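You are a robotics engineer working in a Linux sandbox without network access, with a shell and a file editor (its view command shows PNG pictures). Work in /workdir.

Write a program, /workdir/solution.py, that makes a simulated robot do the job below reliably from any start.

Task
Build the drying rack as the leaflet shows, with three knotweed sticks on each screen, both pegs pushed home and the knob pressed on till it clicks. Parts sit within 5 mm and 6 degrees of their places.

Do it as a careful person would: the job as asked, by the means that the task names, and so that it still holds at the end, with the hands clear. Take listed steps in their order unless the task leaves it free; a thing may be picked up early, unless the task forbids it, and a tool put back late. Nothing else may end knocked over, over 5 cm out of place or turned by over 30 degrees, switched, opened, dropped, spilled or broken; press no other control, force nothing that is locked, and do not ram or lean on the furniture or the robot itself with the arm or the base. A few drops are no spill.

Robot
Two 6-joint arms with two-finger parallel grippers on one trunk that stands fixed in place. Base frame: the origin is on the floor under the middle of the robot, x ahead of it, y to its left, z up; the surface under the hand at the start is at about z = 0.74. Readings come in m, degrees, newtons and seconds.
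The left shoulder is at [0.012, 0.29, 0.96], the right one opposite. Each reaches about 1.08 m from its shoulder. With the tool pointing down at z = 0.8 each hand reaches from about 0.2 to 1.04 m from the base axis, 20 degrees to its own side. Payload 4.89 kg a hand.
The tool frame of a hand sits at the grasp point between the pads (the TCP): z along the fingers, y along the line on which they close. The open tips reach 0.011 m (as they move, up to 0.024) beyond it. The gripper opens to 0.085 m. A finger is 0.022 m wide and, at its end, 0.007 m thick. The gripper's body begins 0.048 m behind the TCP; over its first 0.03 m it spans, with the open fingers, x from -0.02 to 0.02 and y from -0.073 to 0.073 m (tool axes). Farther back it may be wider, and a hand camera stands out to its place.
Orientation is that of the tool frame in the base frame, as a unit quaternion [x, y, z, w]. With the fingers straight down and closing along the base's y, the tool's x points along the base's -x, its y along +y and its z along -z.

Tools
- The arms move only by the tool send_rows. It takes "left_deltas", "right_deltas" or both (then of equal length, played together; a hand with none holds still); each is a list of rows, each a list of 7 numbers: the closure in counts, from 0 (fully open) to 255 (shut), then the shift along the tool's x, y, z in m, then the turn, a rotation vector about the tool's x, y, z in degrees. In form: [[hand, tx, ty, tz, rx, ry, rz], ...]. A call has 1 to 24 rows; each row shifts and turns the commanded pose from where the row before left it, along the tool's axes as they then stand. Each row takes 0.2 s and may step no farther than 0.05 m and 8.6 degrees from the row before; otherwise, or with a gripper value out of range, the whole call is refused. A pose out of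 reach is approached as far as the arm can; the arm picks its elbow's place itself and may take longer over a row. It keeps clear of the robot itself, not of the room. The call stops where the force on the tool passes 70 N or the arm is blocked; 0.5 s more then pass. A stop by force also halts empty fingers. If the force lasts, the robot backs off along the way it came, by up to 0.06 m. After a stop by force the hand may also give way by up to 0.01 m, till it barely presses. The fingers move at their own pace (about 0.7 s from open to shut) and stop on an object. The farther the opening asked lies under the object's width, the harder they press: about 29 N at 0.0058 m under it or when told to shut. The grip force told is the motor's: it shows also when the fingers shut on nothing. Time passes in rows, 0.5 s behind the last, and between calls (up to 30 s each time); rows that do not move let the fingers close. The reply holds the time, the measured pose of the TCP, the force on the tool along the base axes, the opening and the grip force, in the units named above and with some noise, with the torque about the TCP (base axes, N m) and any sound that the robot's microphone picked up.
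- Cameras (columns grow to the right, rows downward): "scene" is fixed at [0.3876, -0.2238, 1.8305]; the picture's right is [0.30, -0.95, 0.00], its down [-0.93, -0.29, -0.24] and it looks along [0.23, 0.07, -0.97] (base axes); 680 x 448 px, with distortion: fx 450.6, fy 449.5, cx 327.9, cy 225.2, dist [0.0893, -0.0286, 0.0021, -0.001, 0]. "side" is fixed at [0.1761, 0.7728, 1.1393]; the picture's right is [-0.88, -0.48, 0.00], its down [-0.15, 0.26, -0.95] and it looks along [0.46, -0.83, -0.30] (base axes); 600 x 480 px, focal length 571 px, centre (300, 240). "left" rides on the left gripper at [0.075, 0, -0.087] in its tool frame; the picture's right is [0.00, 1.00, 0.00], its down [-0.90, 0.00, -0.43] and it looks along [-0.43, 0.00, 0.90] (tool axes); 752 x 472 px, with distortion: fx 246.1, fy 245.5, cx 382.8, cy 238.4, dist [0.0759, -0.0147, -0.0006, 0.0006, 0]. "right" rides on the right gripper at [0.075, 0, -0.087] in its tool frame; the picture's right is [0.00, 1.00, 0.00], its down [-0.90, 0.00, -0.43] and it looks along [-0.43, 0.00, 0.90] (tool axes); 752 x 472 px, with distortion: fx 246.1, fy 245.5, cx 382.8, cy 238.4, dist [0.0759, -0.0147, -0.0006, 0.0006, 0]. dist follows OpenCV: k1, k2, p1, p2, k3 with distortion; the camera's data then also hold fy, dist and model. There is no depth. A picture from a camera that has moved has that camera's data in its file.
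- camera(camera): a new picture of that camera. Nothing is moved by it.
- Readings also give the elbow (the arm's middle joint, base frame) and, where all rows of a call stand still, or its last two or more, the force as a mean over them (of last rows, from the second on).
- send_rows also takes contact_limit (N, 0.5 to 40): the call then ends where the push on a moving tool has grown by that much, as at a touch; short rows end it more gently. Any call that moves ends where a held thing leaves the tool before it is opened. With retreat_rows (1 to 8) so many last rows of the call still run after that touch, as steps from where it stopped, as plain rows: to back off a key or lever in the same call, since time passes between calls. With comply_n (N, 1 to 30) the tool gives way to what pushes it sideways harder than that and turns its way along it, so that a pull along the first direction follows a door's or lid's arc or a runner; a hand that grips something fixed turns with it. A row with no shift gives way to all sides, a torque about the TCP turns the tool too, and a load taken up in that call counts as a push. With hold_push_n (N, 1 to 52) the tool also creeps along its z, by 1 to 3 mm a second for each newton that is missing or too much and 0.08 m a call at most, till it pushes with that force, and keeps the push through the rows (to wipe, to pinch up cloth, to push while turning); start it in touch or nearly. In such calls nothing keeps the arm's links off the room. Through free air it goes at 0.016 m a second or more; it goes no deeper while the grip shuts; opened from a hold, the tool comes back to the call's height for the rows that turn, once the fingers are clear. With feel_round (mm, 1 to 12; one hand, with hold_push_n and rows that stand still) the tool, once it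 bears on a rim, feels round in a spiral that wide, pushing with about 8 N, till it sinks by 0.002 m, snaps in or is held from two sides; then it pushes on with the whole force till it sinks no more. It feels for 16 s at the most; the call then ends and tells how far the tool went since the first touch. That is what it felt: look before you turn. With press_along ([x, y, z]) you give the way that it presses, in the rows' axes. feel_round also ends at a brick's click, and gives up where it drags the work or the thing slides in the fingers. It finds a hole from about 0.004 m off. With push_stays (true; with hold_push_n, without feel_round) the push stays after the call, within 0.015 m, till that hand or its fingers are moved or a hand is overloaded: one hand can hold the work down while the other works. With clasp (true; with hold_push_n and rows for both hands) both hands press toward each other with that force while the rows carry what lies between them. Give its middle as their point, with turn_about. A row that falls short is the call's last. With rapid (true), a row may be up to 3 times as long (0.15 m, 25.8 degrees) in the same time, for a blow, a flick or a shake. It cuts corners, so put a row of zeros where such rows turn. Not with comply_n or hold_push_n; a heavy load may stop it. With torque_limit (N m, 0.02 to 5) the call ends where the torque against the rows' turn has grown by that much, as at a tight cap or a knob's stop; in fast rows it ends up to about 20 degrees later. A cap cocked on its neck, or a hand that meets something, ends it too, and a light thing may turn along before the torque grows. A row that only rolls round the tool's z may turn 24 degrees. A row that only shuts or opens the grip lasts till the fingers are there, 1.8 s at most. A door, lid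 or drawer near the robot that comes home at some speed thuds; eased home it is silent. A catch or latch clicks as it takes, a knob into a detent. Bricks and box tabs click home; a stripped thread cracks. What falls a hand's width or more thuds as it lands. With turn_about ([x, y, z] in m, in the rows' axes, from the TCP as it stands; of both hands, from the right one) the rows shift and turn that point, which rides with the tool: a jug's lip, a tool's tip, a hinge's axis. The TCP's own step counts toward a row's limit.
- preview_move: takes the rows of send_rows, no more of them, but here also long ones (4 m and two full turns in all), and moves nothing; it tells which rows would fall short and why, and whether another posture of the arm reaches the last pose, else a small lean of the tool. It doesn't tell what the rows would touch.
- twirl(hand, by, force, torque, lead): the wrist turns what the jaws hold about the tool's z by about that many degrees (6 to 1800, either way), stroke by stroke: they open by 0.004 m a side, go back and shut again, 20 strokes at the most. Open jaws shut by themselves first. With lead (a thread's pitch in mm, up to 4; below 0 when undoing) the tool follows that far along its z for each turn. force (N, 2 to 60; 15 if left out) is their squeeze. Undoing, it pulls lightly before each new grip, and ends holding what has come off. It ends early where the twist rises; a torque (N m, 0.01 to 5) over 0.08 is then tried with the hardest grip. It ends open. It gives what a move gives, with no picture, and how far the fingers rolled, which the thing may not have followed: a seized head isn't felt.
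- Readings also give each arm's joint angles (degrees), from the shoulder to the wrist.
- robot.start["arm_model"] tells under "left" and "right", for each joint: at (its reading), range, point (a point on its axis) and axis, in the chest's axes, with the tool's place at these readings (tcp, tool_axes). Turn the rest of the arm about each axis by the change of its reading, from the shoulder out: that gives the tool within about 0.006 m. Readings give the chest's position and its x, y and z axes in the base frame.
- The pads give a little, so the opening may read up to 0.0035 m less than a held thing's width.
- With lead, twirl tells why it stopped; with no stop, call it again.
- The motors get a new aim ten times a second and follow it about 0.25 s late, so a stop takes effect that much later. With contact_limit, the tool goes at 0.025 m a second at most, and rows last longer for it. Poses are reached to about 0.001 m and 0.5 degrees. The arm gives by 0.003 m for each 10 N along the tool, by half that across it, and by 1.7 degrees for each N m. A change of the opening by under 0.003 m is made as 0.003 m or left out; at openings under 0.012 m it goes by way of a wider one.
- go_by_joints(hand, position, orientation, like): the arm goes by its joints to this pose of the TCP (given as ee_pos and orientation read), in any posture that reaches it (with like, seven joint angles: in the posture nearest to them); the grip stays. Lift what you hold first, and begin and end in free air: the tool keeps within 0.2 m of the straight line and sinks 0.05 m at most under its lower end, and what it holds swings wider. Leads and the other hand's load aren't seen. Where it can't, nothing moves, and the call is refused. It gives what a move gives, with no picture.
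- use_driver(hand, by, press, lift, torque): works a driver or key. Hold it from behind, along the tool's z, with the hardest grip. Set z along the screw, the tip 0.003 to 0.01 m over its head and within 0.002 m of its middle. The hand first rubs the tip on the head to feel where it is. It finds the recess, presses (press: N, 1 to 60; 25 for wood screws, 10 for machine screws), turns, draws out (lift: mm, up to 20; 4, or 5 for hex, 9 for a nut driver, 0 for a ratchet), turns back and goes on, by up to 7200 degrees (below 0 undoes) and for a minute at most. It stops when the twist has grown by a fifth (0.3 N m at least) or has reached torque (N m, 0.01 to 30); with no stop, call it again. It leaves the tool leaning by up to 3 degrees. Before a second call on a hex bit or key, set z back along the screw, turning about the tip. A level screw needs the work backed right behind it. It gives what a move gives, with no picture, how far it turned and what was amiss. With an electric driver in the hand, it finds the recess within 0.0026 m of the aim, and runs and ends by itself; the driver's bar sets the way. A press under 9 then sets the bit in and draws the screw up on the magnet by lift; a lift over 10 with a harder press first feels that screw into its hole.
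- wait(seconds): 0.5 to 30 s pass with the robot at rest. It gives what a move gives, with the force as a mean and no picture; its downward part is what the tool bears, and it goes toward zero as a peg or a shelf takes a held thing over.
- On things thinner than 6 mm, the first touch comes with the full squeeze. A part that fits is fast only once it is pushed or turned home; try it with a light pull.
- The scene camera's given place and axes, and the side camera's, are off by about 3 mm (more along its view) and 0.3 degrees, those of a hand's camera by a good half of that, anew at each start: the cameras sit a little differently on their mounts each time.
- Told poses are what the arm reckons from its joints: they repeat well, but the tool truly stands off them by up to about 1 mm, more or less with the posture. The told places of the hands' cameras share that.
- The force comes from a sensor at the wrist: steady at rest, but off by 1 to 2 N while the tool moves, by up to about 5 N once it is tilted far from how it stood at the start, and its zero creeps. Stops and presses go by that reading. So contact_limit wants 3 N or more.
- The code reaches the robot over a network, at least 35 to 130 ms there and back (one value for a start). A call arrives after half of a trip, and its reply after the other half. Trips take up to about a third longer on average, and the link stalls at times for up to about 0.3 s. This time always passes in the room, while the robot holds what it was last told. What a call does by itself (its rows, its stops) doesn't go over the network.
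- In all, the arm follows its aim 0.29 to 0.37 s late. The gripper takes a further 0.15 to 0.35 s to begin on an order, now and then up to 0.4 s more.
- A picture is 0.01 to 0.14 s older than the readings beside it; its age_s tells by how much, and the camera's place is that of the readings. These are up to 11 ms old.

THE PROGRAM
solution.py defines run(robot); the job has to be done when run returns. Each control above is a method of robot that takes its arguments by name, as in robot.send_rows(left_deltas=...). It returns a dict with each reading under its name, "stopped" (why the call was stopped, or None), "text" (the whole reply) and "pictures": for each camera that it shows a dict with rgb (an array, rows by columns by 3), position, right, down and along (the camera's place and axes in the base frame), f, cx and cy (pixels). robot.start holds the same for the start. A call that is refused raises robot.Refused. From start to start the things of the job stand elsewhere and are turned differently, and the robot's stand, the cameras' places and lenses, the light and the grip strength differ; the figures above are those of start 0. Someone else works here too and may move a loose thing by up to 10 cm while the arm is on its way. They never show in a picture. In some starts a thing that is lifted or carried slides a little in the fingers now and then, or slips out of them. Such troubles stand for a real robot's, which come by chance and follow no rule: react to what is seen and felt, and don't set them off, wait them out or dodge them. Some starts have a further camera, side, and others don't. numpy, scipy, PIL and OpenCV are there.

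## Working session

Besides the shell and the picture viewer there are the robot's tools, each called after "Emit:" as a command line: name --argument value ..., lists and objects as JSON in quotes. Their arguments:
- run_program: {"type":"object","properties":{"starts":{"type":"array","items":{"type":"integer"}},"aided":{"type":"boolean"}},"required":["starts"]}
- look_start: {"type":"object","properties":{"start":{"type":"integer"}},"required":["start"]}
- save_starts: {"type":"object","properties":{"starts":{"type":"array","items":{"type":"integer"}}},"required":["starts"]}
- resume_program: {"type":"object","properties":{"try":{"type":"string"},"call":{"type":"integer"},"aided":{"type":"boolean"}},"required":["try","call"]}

Start 0 reads:
time_s: 0.0
left_ee_pos: [0.5519, 0.097, 1.0348]
left_orientation: [0.0, 1.0, 0.0, 0.0]
left_force: [0.0, 0.0, 0.0]
left_moment: [0.0, 0.0, 0.0]
left_grip_width: 0.0852
left_finger_force: 0.0
left_joint angles: [20.1, 12.7, 0.0, 91.7, 104.4, 90.0, 20.1]
left_elbow: [0.145, 0.3811, 1.375]
right_ee_pos: [0.6648, -0.391, 1.0759]
right_orientation: [0.0, 1.0, 0.0, 0.0]
right_force: [0.0, 0.0, 0.0]
right_moment: [0.0, 0.0, 0.0]
right_grip_width: 0.0852
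right_finger_force: 0.0
right_joint angles: [-10.0, 13.9, 0.0, 84.1, 98.0, 90.0, -10.0]
right_elbow: [0.162, -0.4309, 1.3729]
chest position: [-0.0, -0.0, 0.9599]
chest axes: [[1.0, 0.0, 0.0], [0.0, 1.0, 0.0], [0.0, 0.0, 1.0]]
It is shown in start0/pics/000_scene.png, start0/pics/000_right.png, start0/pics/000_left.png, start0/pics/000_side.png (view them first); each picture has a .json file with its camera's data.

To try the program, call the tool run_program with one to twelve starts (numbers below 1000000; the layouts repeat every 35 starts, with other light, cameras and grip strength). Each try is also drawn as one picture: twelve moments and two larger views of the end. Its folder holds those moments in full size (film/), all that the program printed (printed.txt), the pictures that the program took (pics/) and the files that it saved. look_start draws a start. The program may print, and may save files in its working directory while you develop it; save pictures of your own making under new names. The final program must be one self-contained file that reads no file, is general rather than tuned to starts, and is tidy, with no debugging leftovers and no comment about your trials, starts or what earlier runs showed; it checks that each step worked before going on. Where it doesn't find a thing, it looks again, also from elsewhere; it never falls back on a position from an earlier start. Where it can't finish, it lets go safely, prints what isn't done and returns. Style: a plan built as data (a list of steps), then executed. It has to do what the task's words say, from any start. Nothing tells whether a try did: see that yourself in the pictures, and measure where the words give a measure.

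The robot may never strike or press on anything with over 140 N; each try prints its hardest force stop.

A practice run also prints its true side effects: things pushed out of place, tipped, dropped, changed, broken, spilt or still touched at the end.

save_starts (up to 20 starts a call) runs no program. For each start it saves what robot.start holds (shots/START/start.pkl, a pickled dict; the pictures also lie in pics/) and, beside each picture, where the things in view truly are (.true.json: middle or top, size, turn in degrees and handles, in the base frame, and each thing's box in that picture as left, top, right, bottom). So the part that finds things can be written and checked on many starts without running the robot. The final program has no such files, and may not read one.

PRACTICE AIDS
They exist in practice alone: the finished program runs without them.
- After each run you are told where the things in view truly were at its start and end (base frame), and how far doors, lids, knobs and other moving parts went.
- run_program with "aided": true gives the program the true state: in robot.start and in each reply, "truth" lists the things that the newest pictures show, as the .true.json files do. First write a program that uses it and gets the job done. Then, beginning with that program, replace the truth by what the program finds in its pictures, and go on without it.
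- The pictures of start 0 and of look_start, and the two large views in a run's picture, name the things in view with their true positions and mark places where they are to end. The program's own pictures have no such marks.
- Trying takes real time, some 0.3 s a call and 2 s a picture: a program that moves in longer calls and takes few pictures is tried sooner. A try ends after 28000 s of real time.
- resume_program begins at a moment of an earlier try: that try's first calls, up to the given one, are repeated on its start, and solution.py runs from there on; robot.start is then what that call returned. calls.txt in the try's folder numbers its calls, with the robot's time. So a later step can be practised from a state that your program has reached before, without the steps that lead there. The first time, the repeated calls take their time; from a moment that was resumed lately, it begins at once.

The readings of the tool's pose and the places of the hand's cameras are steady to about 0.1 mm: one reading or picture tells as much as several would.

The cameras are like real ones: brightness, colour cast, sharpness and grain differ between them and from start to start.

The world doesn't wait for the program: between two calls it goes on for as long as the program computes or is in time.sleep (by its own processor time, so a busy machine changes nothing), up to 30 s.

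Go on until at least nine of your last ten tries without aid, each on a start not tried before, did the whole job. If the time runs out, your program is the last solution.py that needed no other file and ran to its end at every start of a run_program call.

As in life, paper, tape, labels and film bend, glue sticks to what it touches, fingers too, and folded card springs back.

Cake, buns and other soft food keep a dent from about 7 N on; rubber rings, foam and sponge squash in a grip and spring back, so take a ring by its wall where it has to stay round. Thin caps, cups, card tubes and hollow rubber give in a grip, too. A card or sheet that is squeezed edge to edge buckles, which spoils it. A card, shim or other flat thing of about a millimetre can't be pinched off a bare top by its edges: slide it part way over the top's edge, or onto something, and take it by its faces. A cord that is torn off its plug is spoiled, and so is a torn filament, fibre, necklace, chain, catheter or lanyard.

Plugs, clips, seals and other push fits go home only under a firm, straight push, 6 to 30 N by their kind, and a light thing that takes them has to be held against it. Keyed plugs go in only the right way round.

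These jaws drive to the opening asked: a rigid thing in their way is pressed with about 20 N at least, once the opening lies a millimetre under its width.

```bash
cd /workdir; ls -laR . | head -60; cat start0/pics/*.json; nproc; free -g; python3 -c "import cv2, numpy, scipy; print(cv2.__version__, numpy.__version__, scipy.__version__)"; python3 --version
```

```text
.:
total 16
drwxr-xr-x  4 agent agent 4096 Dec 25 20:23 .
drwxr-xr-x 22 root  root  4096 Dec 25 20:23 ..
drwxr-xr-x  2 agent agent 4096 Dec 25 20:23 pics
drwxr-xr-x  3 agent agent 4096 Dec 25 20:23 start0

./pics:
total 8
drwxr-xr-x 2 agent agent 4096 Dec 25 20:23 .
drwxr-xr-x 4 agent agent 4096 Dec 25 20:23 ..

./start0:
total 12
drwxr-xr-x 3 agent agent 4096 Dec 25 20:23 .
drwxr-xr-x 4 agent agent 4096 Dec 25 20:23 ..
drwxr-xr-x 2 agent agent 4096 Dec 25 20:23 pics

./start0/pics:
total 1908
drwxr-xr-x 2 agent agent   4096 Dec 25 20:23 .
drwxr-xr-x 3 agent agent   4096 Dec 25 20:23 ..
-rw-r--r-- 1 agent agent    274 Jan  1  1970 000_left.json
-rw-r--r-- 1 agent agent 535508 Jan  1  1970 000_left.png
-rw-r--r-- 1 agent agent    275 Jan  1  1970 000_right.json
-rw-r--r-- 1 agent agent 502960 Jan  1  1970 000_right.png
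-rw-r--r-- 1 agent agent    277 Jan  1  1970 000_scene.json
-rw-r--r-- 1 agent agent 452873 Jan  1  1970 000_scene.png
-rw-r--r-- 1 agent agent    198 Jan  1  1970 000_side.json
-rw-r--r-- 1 agent agent 432269 Jan  1  1970 000_side.png
{"position": [0.4774, 0.0967, 1.1211], "right": [-0.002, 1.0, -0.0022], "down": [0.9037, 0.0026, 0.4282], "along": [0.4282, -0.001, -0.9037], "f": 246.1, "cx": 382.8, "cy": 238.4, "fy": 245.5, "dist": [0.0759, -0.0147, -0.0006, 0.0006, 0], "model": "radial", "age_s": 0.067}{"position": [0.5905, -0.3913, 1.1637], "right": [-0.0018, 1.0, -0.0017], "down": [0.9033, 0.0023, 0.429], "along": [0.429, -0.0008, -0.9033], "f": 246.1, "cx": 382.8, "cy": 238.4, "fy": 245.5, "dist": [0.0759, -0.0147, -0.0006, 0.0006, 0], "model": "radial", "age_s": 0.085}{"position": [0.3876, -0.2238, 1.8305], "right": [0.3035, -0.9528, 0.0], "down": [-0.9255, -0.2948, -0.2378], "along": [0.2266, 0.0722, -0.9713], "f": 450.6, "cx": 327.9, "cy": 225.2, "fy": 449.5, "dist": [0.0893, -0.0286, 0.0021, -0.001, 0], "model": "radial", "age_s": 0.086}{"position": [0.1761, 0.7728, 1.1393], "right": [-0.8757, -0.4829, 0.0], "down": [-0.1455, 0.2639, -0.9535], "along": [0.4604, -0.835, -0.3014], "f": 571.2, "cx": 300.0, "cy": 240.0, "age_s": 0.073}2
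               total        used        free      shared  buff/cache   available
Mem:               3           0           3           0           0           3
Swap:              0           0           0
4.12.0 2.3.5 1.16.1
Python 3.13.15
```

View /workdir/start0/pics/000_scene.png

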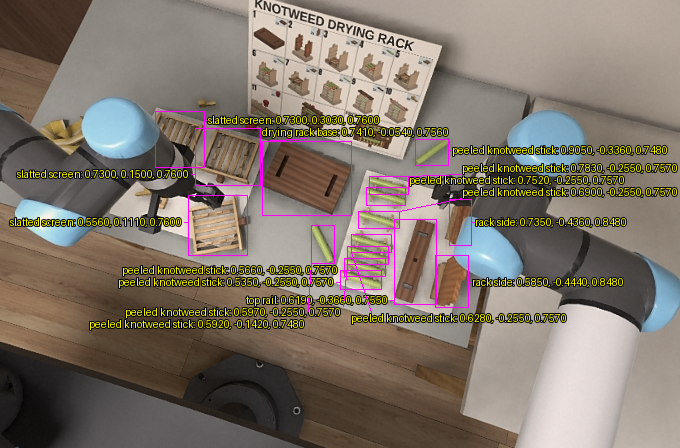

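View /workdir/start0/pics/000_right.png

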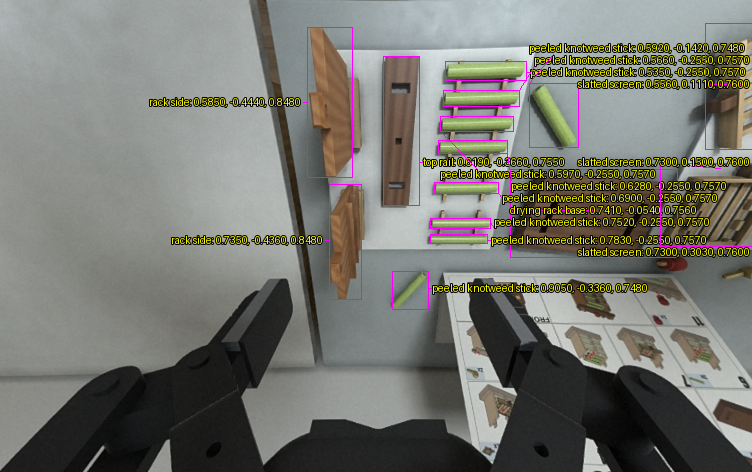

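View /workdir/start0/pics/000_left.png

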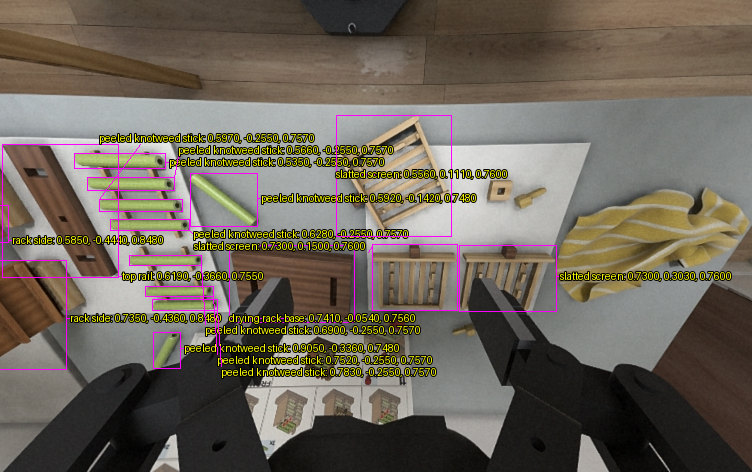

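View /workdir/start0/pics/000_side.png

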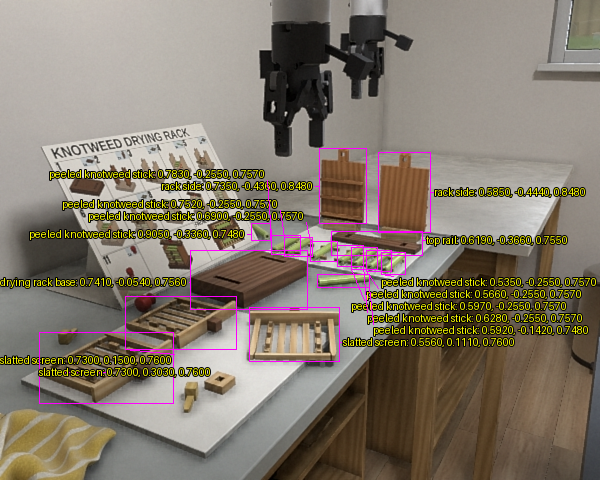

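Emit:
save_starts --starts '[0,1,2,3,4,5,6,7,8,9,10,11,12,13,14,15,16,17,18,19]'

```text
shots/0: start.pkl, pics/000_scene.true.json, pics/000_right.true.json, pics/000_left.true.json, pics/000_side.true.json
shots/1: start.pkl, pics/000_scene.true.json, pics/000_right.true.json, pics/000_left.true.json, pics/000_side.true.json
shots/2: start.pkl, pics/000_scene.true.json, pics/000_right.true.json, pics/000_left.true.json, pics/000_side.true.json
shots/3: start.pkl, pics/000_scene.true.json, pics/000_right.true.json, pics/000_left.true.json, pics/000_side.true.json
shots/4: start.pkl, pics/000_scene.true.json, pics/000_right.true.json, pics/000_left.true.json, pics/000_side.true.json
shots/5: start.pkl, pics/000_scene.true.json, pics/000_right.true.json, pics/000_left.true.json, pics/000_side.true.json
shots/6: start.pkl, pics/000_scene.true.json, pics/000_right.true.json, pics/000_left.true.json, pics/000_side.true.json
shots/7: start.pkl, pics/000_scene.true.json, pics/000_right.true.json, pics/000_left.true.json, pics/000_side.true.json
shots/8: start.pkl, pics/000_scene.true.json, pics/000_right.true.json, pics/000_left.true.json, pics/000_side.true.json
shots/9: start.pkl, pics/000_scene.true.json, pics/000_right.true.json, pics/000_left.true.json, pics/000_side.true.json
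shots/10: start.pkl, pics/000_scene.true.json, pics/000_right.true.json, pics/000_left.true.json, pics/000_side.true.json
shots/11: start.pkl, pics/000_scene.true.json, pics/000_right.true.json, pics/000_left.true.json, pics/000_side.true.json
shots/12: start.pkl, pics/000_scene.true.json, pics/000_right.true.json, pics/000_left.true.json, pics/000_side.true.json
shots/13: start.pkl, pics/000_scene.true.json, pics/000_right.true.json, pics/000_left.true.json, pics/000_side.true.json
shots/14: start.pkl, pics/000_scene.true.json, pics/000_right.true.json, pics/000_left.true.json, pics/000_side.true.json
shots/15: start.pkl, pics/000_scene.true.json, pics/000_right.true.json, pics/000_left.true.json, pics/000_side.true.json
shots/16: start.pkl, pics/000_scene.true.json, pics/000_right.true.json, pics/000_left.true.json, pics/000_side.true.json
shots/17: start.pkl, pics/000_scene.true.json, pics/000_right.true.json, pics/000_left.true.json, pics/000_side.true.json
shots/18: start.pkl, pics/000_scene.true.json, pics/000_right.true.json, pics/000_left.true.json, pics/000_side.true.json
shots/19: start.pkl, pics/000_scene.true.json, pics/000_right.true.json, pics/000_left.true.json, pics/000_side.true.json
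```

Emit:
save_starts --starts '[20,21,22,23,24,25,26,27,28,29,30,31,32,33,34]'

```text
shots/20: start.pkl, pics/000_scene.true.json, pics/000_right.true.json, pics/000_left.true.json, pics/000_side.true.json
shots/21: start.pkl, pics/000_scene.true.json, pics/000_right.true.json, pics/000_left.true.json, pics/000_side.true.json
shots/22: start.pkl, pics/000_scene.true.json, pics/000_right.true.json, pics/000_left.true.json, pics/000_side.true.json
shots/23: start.pkl, pics/000_scene.true.json, pics/000_right.true.json, pics/000_left.true.json, pics/000_side.true.json
shots/24: start.pkl, pics/000_scene.true.json, pics/000_right.true.json, pics/000_left.true.json, pics/000_side.true.json
shots/25: start.pkl, pics/000_scene.true.json, pics/000_right.true.json, pics/000_left.true.json, pics/000_side.true.json
shots/26: start.pkl, pics/000_scene.true.json, pics/000_right.true.json, pics/000_left.true.json, pics/000_side.true.json
shots/27: start.pkl, pics/000_scene.true.json, pics/000_right.true.json, pics/000_left.true.json, pics/000_side.true.json
shots/28: start.pkl, pics/000_scene.true.json, pics/000_right.true.json, pics/000_left.true.json, pics/000_side.true.json
shots/29: start.pkl, pics/000_scene.true.json, pics/000_right.true.json, pics/000_left.true.json, pics/000_side.true.json
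shots/30: start.pkl, pics/000_scene.true.json, pics/000_right.true.json, pics/000_left.true.json, pics/000_side.true.json
shots/31: start.pkl, pics/000_scene.true.json, pics/000_right.true.json, pics/000_left.true.json, pics/000_side.true.json
shots/32: start.pkl, pics/000_scene.true.json, pics/000_right.true.json, pics/000_left.true.json, pics/000_side.true.json
shots/33: start.pkl, pics/000_scene.true.json, pics/000_right.true.json, pics/000_left.true.json, pics/000_side.true.json
shots/34: start.pkl, pics/000_scene.true.json, pics/000_right.true.json, pics/000_left.true.json, pics/000_side.true.json
```

```bash
cd /workdir; ls -R shots/0; cat shots/0/pics/000_scene.true.json; echo; cat shots/0/pics/000_left.true.json; echo; python3 -c "
import pickle
d=pickle.load(open('shots/0/start.pkl','rb'))
for k,v in d.items():
    if k=='pictures':
        for c,p in v.items(): print(c,{a:(b if a!='rgb' else b.shape) for a,b in p.items()})
    else: print(k,v)
"
```

```text
shots/0:
pics
start.pkl

shots/0/pics:
000_left.json
000_left.png
000_left.true.json
000_right.json
000_right.png
000_right.true.json
000_scene.json
000_scene.png
000_scene.true.json
000_side.json
000_side.png
000_side.true.json
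{"time_s": 0.0, "things": [{"name": "drying rack base", "centre": [0.741, -0.054, 0.756], "size": [0.19, 0.124, 0.032], "yaw": -96.0, "tilt": 0, "foot_top_z": [0.74, 0.772], "box": [262, 141, 351, 215]}, {"name": "rack side", "centre": [0.585, -0.444, 0.848], "size": [0.018, 0.11, 0.197], "yaw": -90.0, "tilt": 0, "foot_top_z": [0.75, 0.947], "box": [435, 255, 468, 307]}, {"name": "rack side", "centre": [0.735, -0.436, 0.848], "size": [0.018, 0.11, 0.197], "yaw": 90.0, "tilt": 0, "foot_top_z": [0.75, 0.947], "box": [449, 199, 471, 245]}, {"name": "top rail", "centre": [0.619, -0.366, 0.755], "size": [0.2, 0.044, 0.012], "yaw": 179.0, "tilt": 0, "foot_top_z": [0.749, 0.761], "box": [394, 219, 436, 304]}, {"name": "peeled knotweed stick", "centre": [0.535, -0.255, 0.757], "size": [0.098, 0.016, 0.016], "yaw": -90.0, "tilt": 6, "foot_top_z": [0.748, 0.766], "box": [340, 270, 381, 289]}, {"name": "peeled knotweed stick", "centre": [0.566, -0.255, 0.757], "size": [0.098, 0.016, 0.016], "yaw": -90.0, "tilt": 6, "foot_top_z": [0.748, 0.766], "box": [344, 258, 385, 276]}, {"name": "peeled knotweed stick", "centre": [0.597, -0.255, 0.757], "size": [0.098, 0.016, 0.016], "yaw": -90.0, "tilt": 6, "foot_top_z": [0.748, 0.766], "box": [347, 246, 388, 264]}, {"name": "peeled knotweed stick", "centre": [0.628, -0.255, 0.757], "size": [0.098, 0.016, 0.016], "yaw": -90.0, "tilt": 6, "foot_top_z": [0.748, 0.766], "box": [351, 234, 391, 252]}, {"name": "peeled knotweed stick", "centre": [0.905, -0.336, 0.748], "size": [0.098, 0.016, 0.016], "yaw": -36.0, "tilt": 0, "foot_top_z": [0.74, 0.756], "box": [415, 139, 448, 165]}, {"name": "peeled knotweed stick", "centre": [0.69, -0.255, 0.757], "size": [0.098, 0.016, 0.016], "yaw": -90.0, "tilt": 6, "foot_top_z": [0.748, 0.766], "box": [358, 211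, 399, 228]}, {"name": "peeled knotweed stick", "centre": [0.592, -0.142, 0.748], "size": [0.098, 0.016, 0.016], "yaw": 43.0, "tilt": 0, "foot_top_z": [0.74, 0.756], "box": [311, 225, 334, 263]}, {"name": "peeled knotweed stick", "centre": [0.752, -0.255, 0.757], "size": [0.098, 0.016, 0.016], "yaw": -90.0, "tilt": 6, "foot_top_z": [0.748, 0.766], "box": [366, 187, 405, 205]}, {"name": "peeled knotweed stick", "centre": [0.783, -0.255, 0.757], "size": [0.098, 0.016, 0.016], "yaw": -90.0, "tilt": 6, "foot_top_z": [0.748, 0.766], "box": [369, 176, 408, 194]}, {"name": "slatted screen", "centre": [0.556, 0.111, 0.76], "size": [0.138, 0.134, 0.022], "yaw": 28.0, "tilt": 0, "foot_top_z": [0.749, 0.771], "box": [188, 195, 247, 255]}, {"name": "slatted screen", "centre": [0.73, 0.15, 0.76], "size": [0.138, 0.134, 0.022], "yaw": -90.0, "tilt": 0, "foot_top_z": [0.749, 0.771], "box": [195, 128, 260, 185]}, {"name": "slatted screen", "centre": [0.73, 0.303, 0.76], "size": [0.138, 0.134, 0.022], "yaw": -90.0, "tilt": 0, "foot_top_z": [0.749, 0.771], "box": [155, 111, 204, 167]}]}
{"time_s": 0.0, "things": [{"name": "drying rack base", "centre": [0.741, -0.054, 0.756], "size": [0.19, 0.124, 0.032], "yaw": -96.0, "tilt": 0, "foot_top_z": [0.74, 0.772], "box": [229, 245, 354, 322]}, {"name": "rack side", "centre": [0.585, -0.444, 0.848], "size": [0.018, 0.11, 0.197], "yaw": -90.0, "tilt": 0, "foot_top_z": [0.75, 0.947], "box": [-13, 205, 8, 242]}, {"name": "rack side", "centre": [0.735, -0.436, 0.848], "size": [0.018, 0.11, 0.197], "yaw": 90.0, "tilt": 0, "foot_top_z": [0.75, 0.947], "box": [-13, 260, 66, 369]}, {"name": "top rail", "centre": [0.619, -0.366, 0.755], "size": [0.2, 0.044, 0.012], "yaw": 179.0, "tilt": 0, "foot_top_z": [0.749, 0.761], "box": [2, 144, 118, 277]}, {"name":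 "peeled knotweed stick", "centre": [0.535, -0.255, 0.757], "size": [0.098, 0.016, 0.016], "yaw": -90.0, "tilt": 6, "foot_top_z": [0.748, 0.766], "box": [74, 153, 165, 168]}, {"name": "peeled knotweed stick", "centre": [0.566, -0.255, 0.757], "size": [0.098, 0.016, 0.016], "yaw": -90.0, "tilt": 6, "foot_top_z": [0.748, 0.766], "box": [87, 177, 174, 190]}, {"name": "peeled knotweed stick", "centre": [0.597, -0.255, 0.757], "size": [0.098, 0.016, 0.016], "yaw": -90.0, "tilt": 6, "foot_top_z": [0.748, 0.766], "box": [99, 199, 182, 211]}, {"name": "peeled knotweed stick", "centre": [0.628, -0.255, 0.757], "size": [0.098, 0.016, 0.016], "yaw": -90.0, "tilt": 6, "foot_top_z": [0.748, 0.766], "box": [110, 219, 189, 230]}, {"name": "peeled knotweed stick", "centre": [0.905, -0.336, 0.748], "size": [0.098, 0.016, 0.016], "yaw": -36.0, "tilt": 0, "foot_top_z": [0.74, 0.756], "box": [153, 332, 180, 368]}, {"name": "peeled knotweed stick", "centre": [0.69, -0.255, 0.757], "size": [0.098, 0.016, 0.016], "yaw": -90.0, "tilt": 6, "foot_top_z": [0.748, 0.766], "box": [129, 255, 201, 265]}, {"name": "peeled knotweed stick", "centre": [0.592, -0.142, 0.748], "size": [0.098, 0.016, 0.016], "yaw": 43.0, "tilt": 0, "foot_top_z": [0.74, 0.756], "box": [190, 173, 257, 226]}, {"name": "peeled knotweed stick", "centre": [0.752, -0.255, 0.757], "size": [0.098, 0.016, 0.016], "yaw": -90.0, "tilt": 6, "foot_top_z": [0.748, 0.766], "box": [145, 286, 213, 296]}, {"name": "peeled knotweed stick", "centre": [0.783, -0.255, 0.757], "size": [0.098, 0.016, 0.016], "yaw": -90.0, "tilt": 6, "foot_top_z": [0.748, 0.766], "box": [152, 299, 217, 310]}, {"name": "slatted screen", "centre": [0.556, 0.111, 0.76], "size": [0.138, 0.134, 0.022], "yaw": 28.0, "tilt": 0, "foot_top_z": [0.749, 0.771], "box": [336, 115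, 451, 236]}, {"name": "slatted screen", "centre": [0.73, 0.15, 0.76], "size": [0.138, 0.134, 0.022], "yaw": -90.0, "tilt": 0, "foot_top_z": [0.749, 0.771], "box": [372, 244, 457, 310]}, {"name": "slatted screen", "centre": [0.73, 0.303, 0.76], "size": [0.138, 0.134, 0.022], "yaw": -90.0, "tilt": 0, "foot_top_z": [0.749, 0.771], "box": [459, 245, 556, 311]}]}
stopped None
text time_s: 0.0
left_ee_pos: [0.5519, 0.097, 1.0348]
left_orientation: [0.0, 1.0, 0.0, 0.0]
left_force: [0.0, 0.0, 0.0]
left_moment: [0.0, 0.0, 0.0]
left_grip_width: 0.0852
left_finger_force: 0.0
left_joint angles: [20.1, 12.7, 0.0, 91.7, 104.4, 90.0, 20.1]
left_elbow: [0.145, 0.3811, 1.375]
right_ee_pos: [0.6648, -0.391, 1.0759]
right_orientation: [0.0, 1.0, 0.0, 0.0]
right_force: [0.0, 0.0, 0.0]
right_moment: [0.0, 0.0, 0.0]
right_grip_width: 0.0852
right_finger_force: 0.0
right_joint angles: [-10.0, 13.9, 0.0, 84.1, 98.0, 90.0, -10.0]
right_elbow: [0.162, -0.4309, 1.3729]
chest position: [-0.0, -0.0, 0.9599]
chest axes: [[1.0, 0.0, 0.0], [0.0, 1.0, 0.0], [0.0, 0.0, 1.0]]
time_s 0.0
left_ee_pos [0.5519, 0.097, 1.0348]
left_orientation [0.0, 1.0, 0.0, 0.0]
left_force [0.0, 0.0, 0.0]
left_moment [0.0, 0.0, 0.0]
left_grip_width 0.0852
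left_finger_force 0.0
left_joint angles [20.1, 12.7, 0.0, 91.7, 104.4, 90.0, 20.1]
left_elbow [0.145, 0.3811, 1.375]
right_ee_pos [0.6648, -0.391, 1.0759]
right_orientation [0.0, 1.0, 0.0, 0.0]
right_force [0.0, 0.0, 0.0]
right_moment [0.0, 0.0, 0.0]
right_grip_width 0.0852
right_finger_force 0.0
right_joint angles [-10.0, 13.9, 0.0, 84.1, 98.0, 90.0, -10.0]
right_elbow [0.162, -0.4309, 1.3729]
chest position [-0.0, -0.0, 0.9599]
chest axes [[1.0, 0.0, 0.0], [0.0, 1.0, 0.0], [0.0, 0.0, 1.0]]
scene {'position': array([ 0.3876, -0.2238,  1.8305]), 'right': array([ 0.3035, -0.9528,  0.    ]), 'down': array([-0.9255, -0.2948, -0.2378]), 'along': array([ 0.2266,  0.0722, -0.9713]), 'f': 450.6, 'cx': 327.9, 'cy': 225.2, 'fy': 449.5, 'dist': array([ 0.0893, -0.0286,  0.0021, -0.001 ,  0.    ]), 'model': 'radial', 'age_s': 0.086, 'rgb': (448, 680, 3)}
right {'position': array([ 0.5905, -0.3913,  1.1637]), 'right': array([-0.0018,  1.    , -0.0017]), 'down': array([0.9033, 0.0023, 0.429 ]), 'along': array([ 4.290e-01, -8.000e-04, -9.033e-01]), 'f': 246.1, 'cx': 382.8, 'cy': 238.4, 'fy': 245.5, 'dist': array([ 0.0759, -0.0147, -0.0006,  0.0006,  0.    ]), 'model': 'radial', 'age_s': 0.085, 'rgb': (472, 752, 3)}
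left {'position': array([0.4774, 0.0967, 1.1211]), 'right': array([-0.002 ,  1.    , -0.0022]), 'down': array([0.9037, 0.0026, 0.4282]), 'along': array([ 0.4282, -0.001 , -0.9037]), 'f': 246.1, 'cx': 382.8, 'cy': 238.4, 'fy': 245.5, 'dist': array([ 0.0759, -0.0147, -0.0006,  0.0006,  0.    ]), 'model': 'radial', 'age_s': 0.067, 'rgb': (472, 752, 3)}
side {'position': array([0.1761, 0.7728, 1.1393]), 'right': array([-0.8757, -0.4829,  0.    ]), 'down': array([-0.1455,  0.2639, -0.9535]), 'along': array([ 0.4604, -0.835 , -0.3014]), 'f': 571.2, 'cx': 300.0, 'cy': 240.0, 'age_s': 0.073, 'rgb': (480, 600, 3)}
arm_model {'left': {'at': [20.13, 12.68, 0.0, 91.73, 104.4, 89.97, 20.12], 'range': [[-170.0, 170.0], [-95.0, 112.0], [0.0, 0.0], [2.0, 164.0], [-66.0, 273.0], [-170.0, 170.0], [-175.0, 175.0]], 'point': [[0.06, 0.42, 0.0], [0.0125, 0.2904, 0.0], [0.0125, 0.2904, 0.0], [0.1452, 0.3813, 0.4146], [0.5017, 0.2507, 0.317], [0.458, 0.1314, 0.317], [0.5518, 0.097, 0.217]], 'axis': [[0.0, 0.0, -1.0], [0.3441, 0.9389, 0.0], [0.0, 0.0, 0.0], [0.3441, 0.9389, 0.0], [-0.3441, -0.9389, 0.0], [0.9389, -0.3441, -0.0003], [0.0004, 0.0004, 1.0]], 'slides': [False, False, False, False, False, False, False], 'tcp': [0.5518, 0.0969, 0.075], 'tool_axes': [[-1.0, 0.0002, 0.0004], [0.0002, 1.0, -0.0004], [-0.0004, -0.0004, -1.0]]}, 'right': {'at': [-10.03, 13.92, 0.0, 84.08, 98.01, 90.01, -10.01], 'range': [[-170.0, 170.0], [-95.0, 112.0], [0.0, 0.0], [2.0, 164.0], [-66.0, 273.0], [-170.0, 170.0], [-175.0, 175.0]], 'point': [[0.06, -0.42, 0.0], [0.084, -0.2841, 0.0], [0.084, -0.2841, 0.0], [0.1619, -0.4309, 0.4125], [0.5442, -0.4985, 0.358], [0.5663, -0.3734, 0.358], [0.6648, -0.3909, 0.258]], 'axis': [[0.0, 0.0, 1.0], [0.1741, 0.9847, 0.0], [0.0, 0.0, 0.0], [0.1741, 0.9847, 0.0], [-0.1741,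 -0.9847, 0.0], [-0.9847, 0.1741, -0.0002], [0.0001, -0.0002, -1.0]], 'slides': [False, False, False, False, False, False, False], 'tcp': [0.6648, -0.3909, 0.1159], 'tool_axes': [[-1.0, 0.0003, -0.0001], [0.0003, 1.0, -0.0002], [0.0001, -0.0002, -1.0]]}}
```

```bash
cd /workdir; mkdir -p work; cat > work/mont.py <<'E'
import sys, cv2, numpy as np
def mont(files, cols, out, scale=1.0, crop=None):
    ims=[]
    for f in files:
        im=cv2.imread(f)
        if crop: im=im[crop[1]:crop[3],crop[0]:crop[2]]
        im=cv2.resize(im,None,fx=scale,fy=scale,interpolation=cv2.INTER_CUBIC if scale>1 else cv2.INTER_AREA)
        cv2.putText(im,f[-28:],(3,14),cv2.FONT_HERSHEY_SIMPLEX,0.45,(0,255,255),1)
        ims.append(im)
    h=max(i.shape[0] for i in ims); w=max(i.shape[1] for i in ims)
    rows=(len(ims)+cols-1)//cols
    M=np.zeros((rows*h,cols*w,3),np.uint8)
    for k,i in enumerate(ims):
        M[k//cols*h:k//cols*h+i.shape[0],k%cols*w:k%cols*w+i.shape[1]]=i
    cv2.imwrite(out,M)
if __name__=='__main__':
    import argparse
    p=argparse.ArgumentParser(); p.add_argument('files',nargs='+'); p.add_argument('-c',type=int,default=2); p.add_argument('-o',default='/workdir/work/m.png'); p.add_argument('-s',type=float,default=1); p.add_argument('--crop',type=int,nargs=4)
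    a=p.parse_args(); mont(a.files,a.c,a.o,a.s,a.crop)
E
python3 work/mont.py shots/0/pics/000_scene.png -c 1 -s 3 --crop 100 0 560 340 -o work/a.png
python3 work/mont.py shots/0/pics/000_side.png -c 1 -s 3 --crop 0 110 460 480 -o work/b.png
python3 work/mont.py $(for i in 1 2 3 4 5 6; do echo shots/$i/pics/000_scene.png; done) -c 2 -o work/c.png

```

```text
(no output)
```

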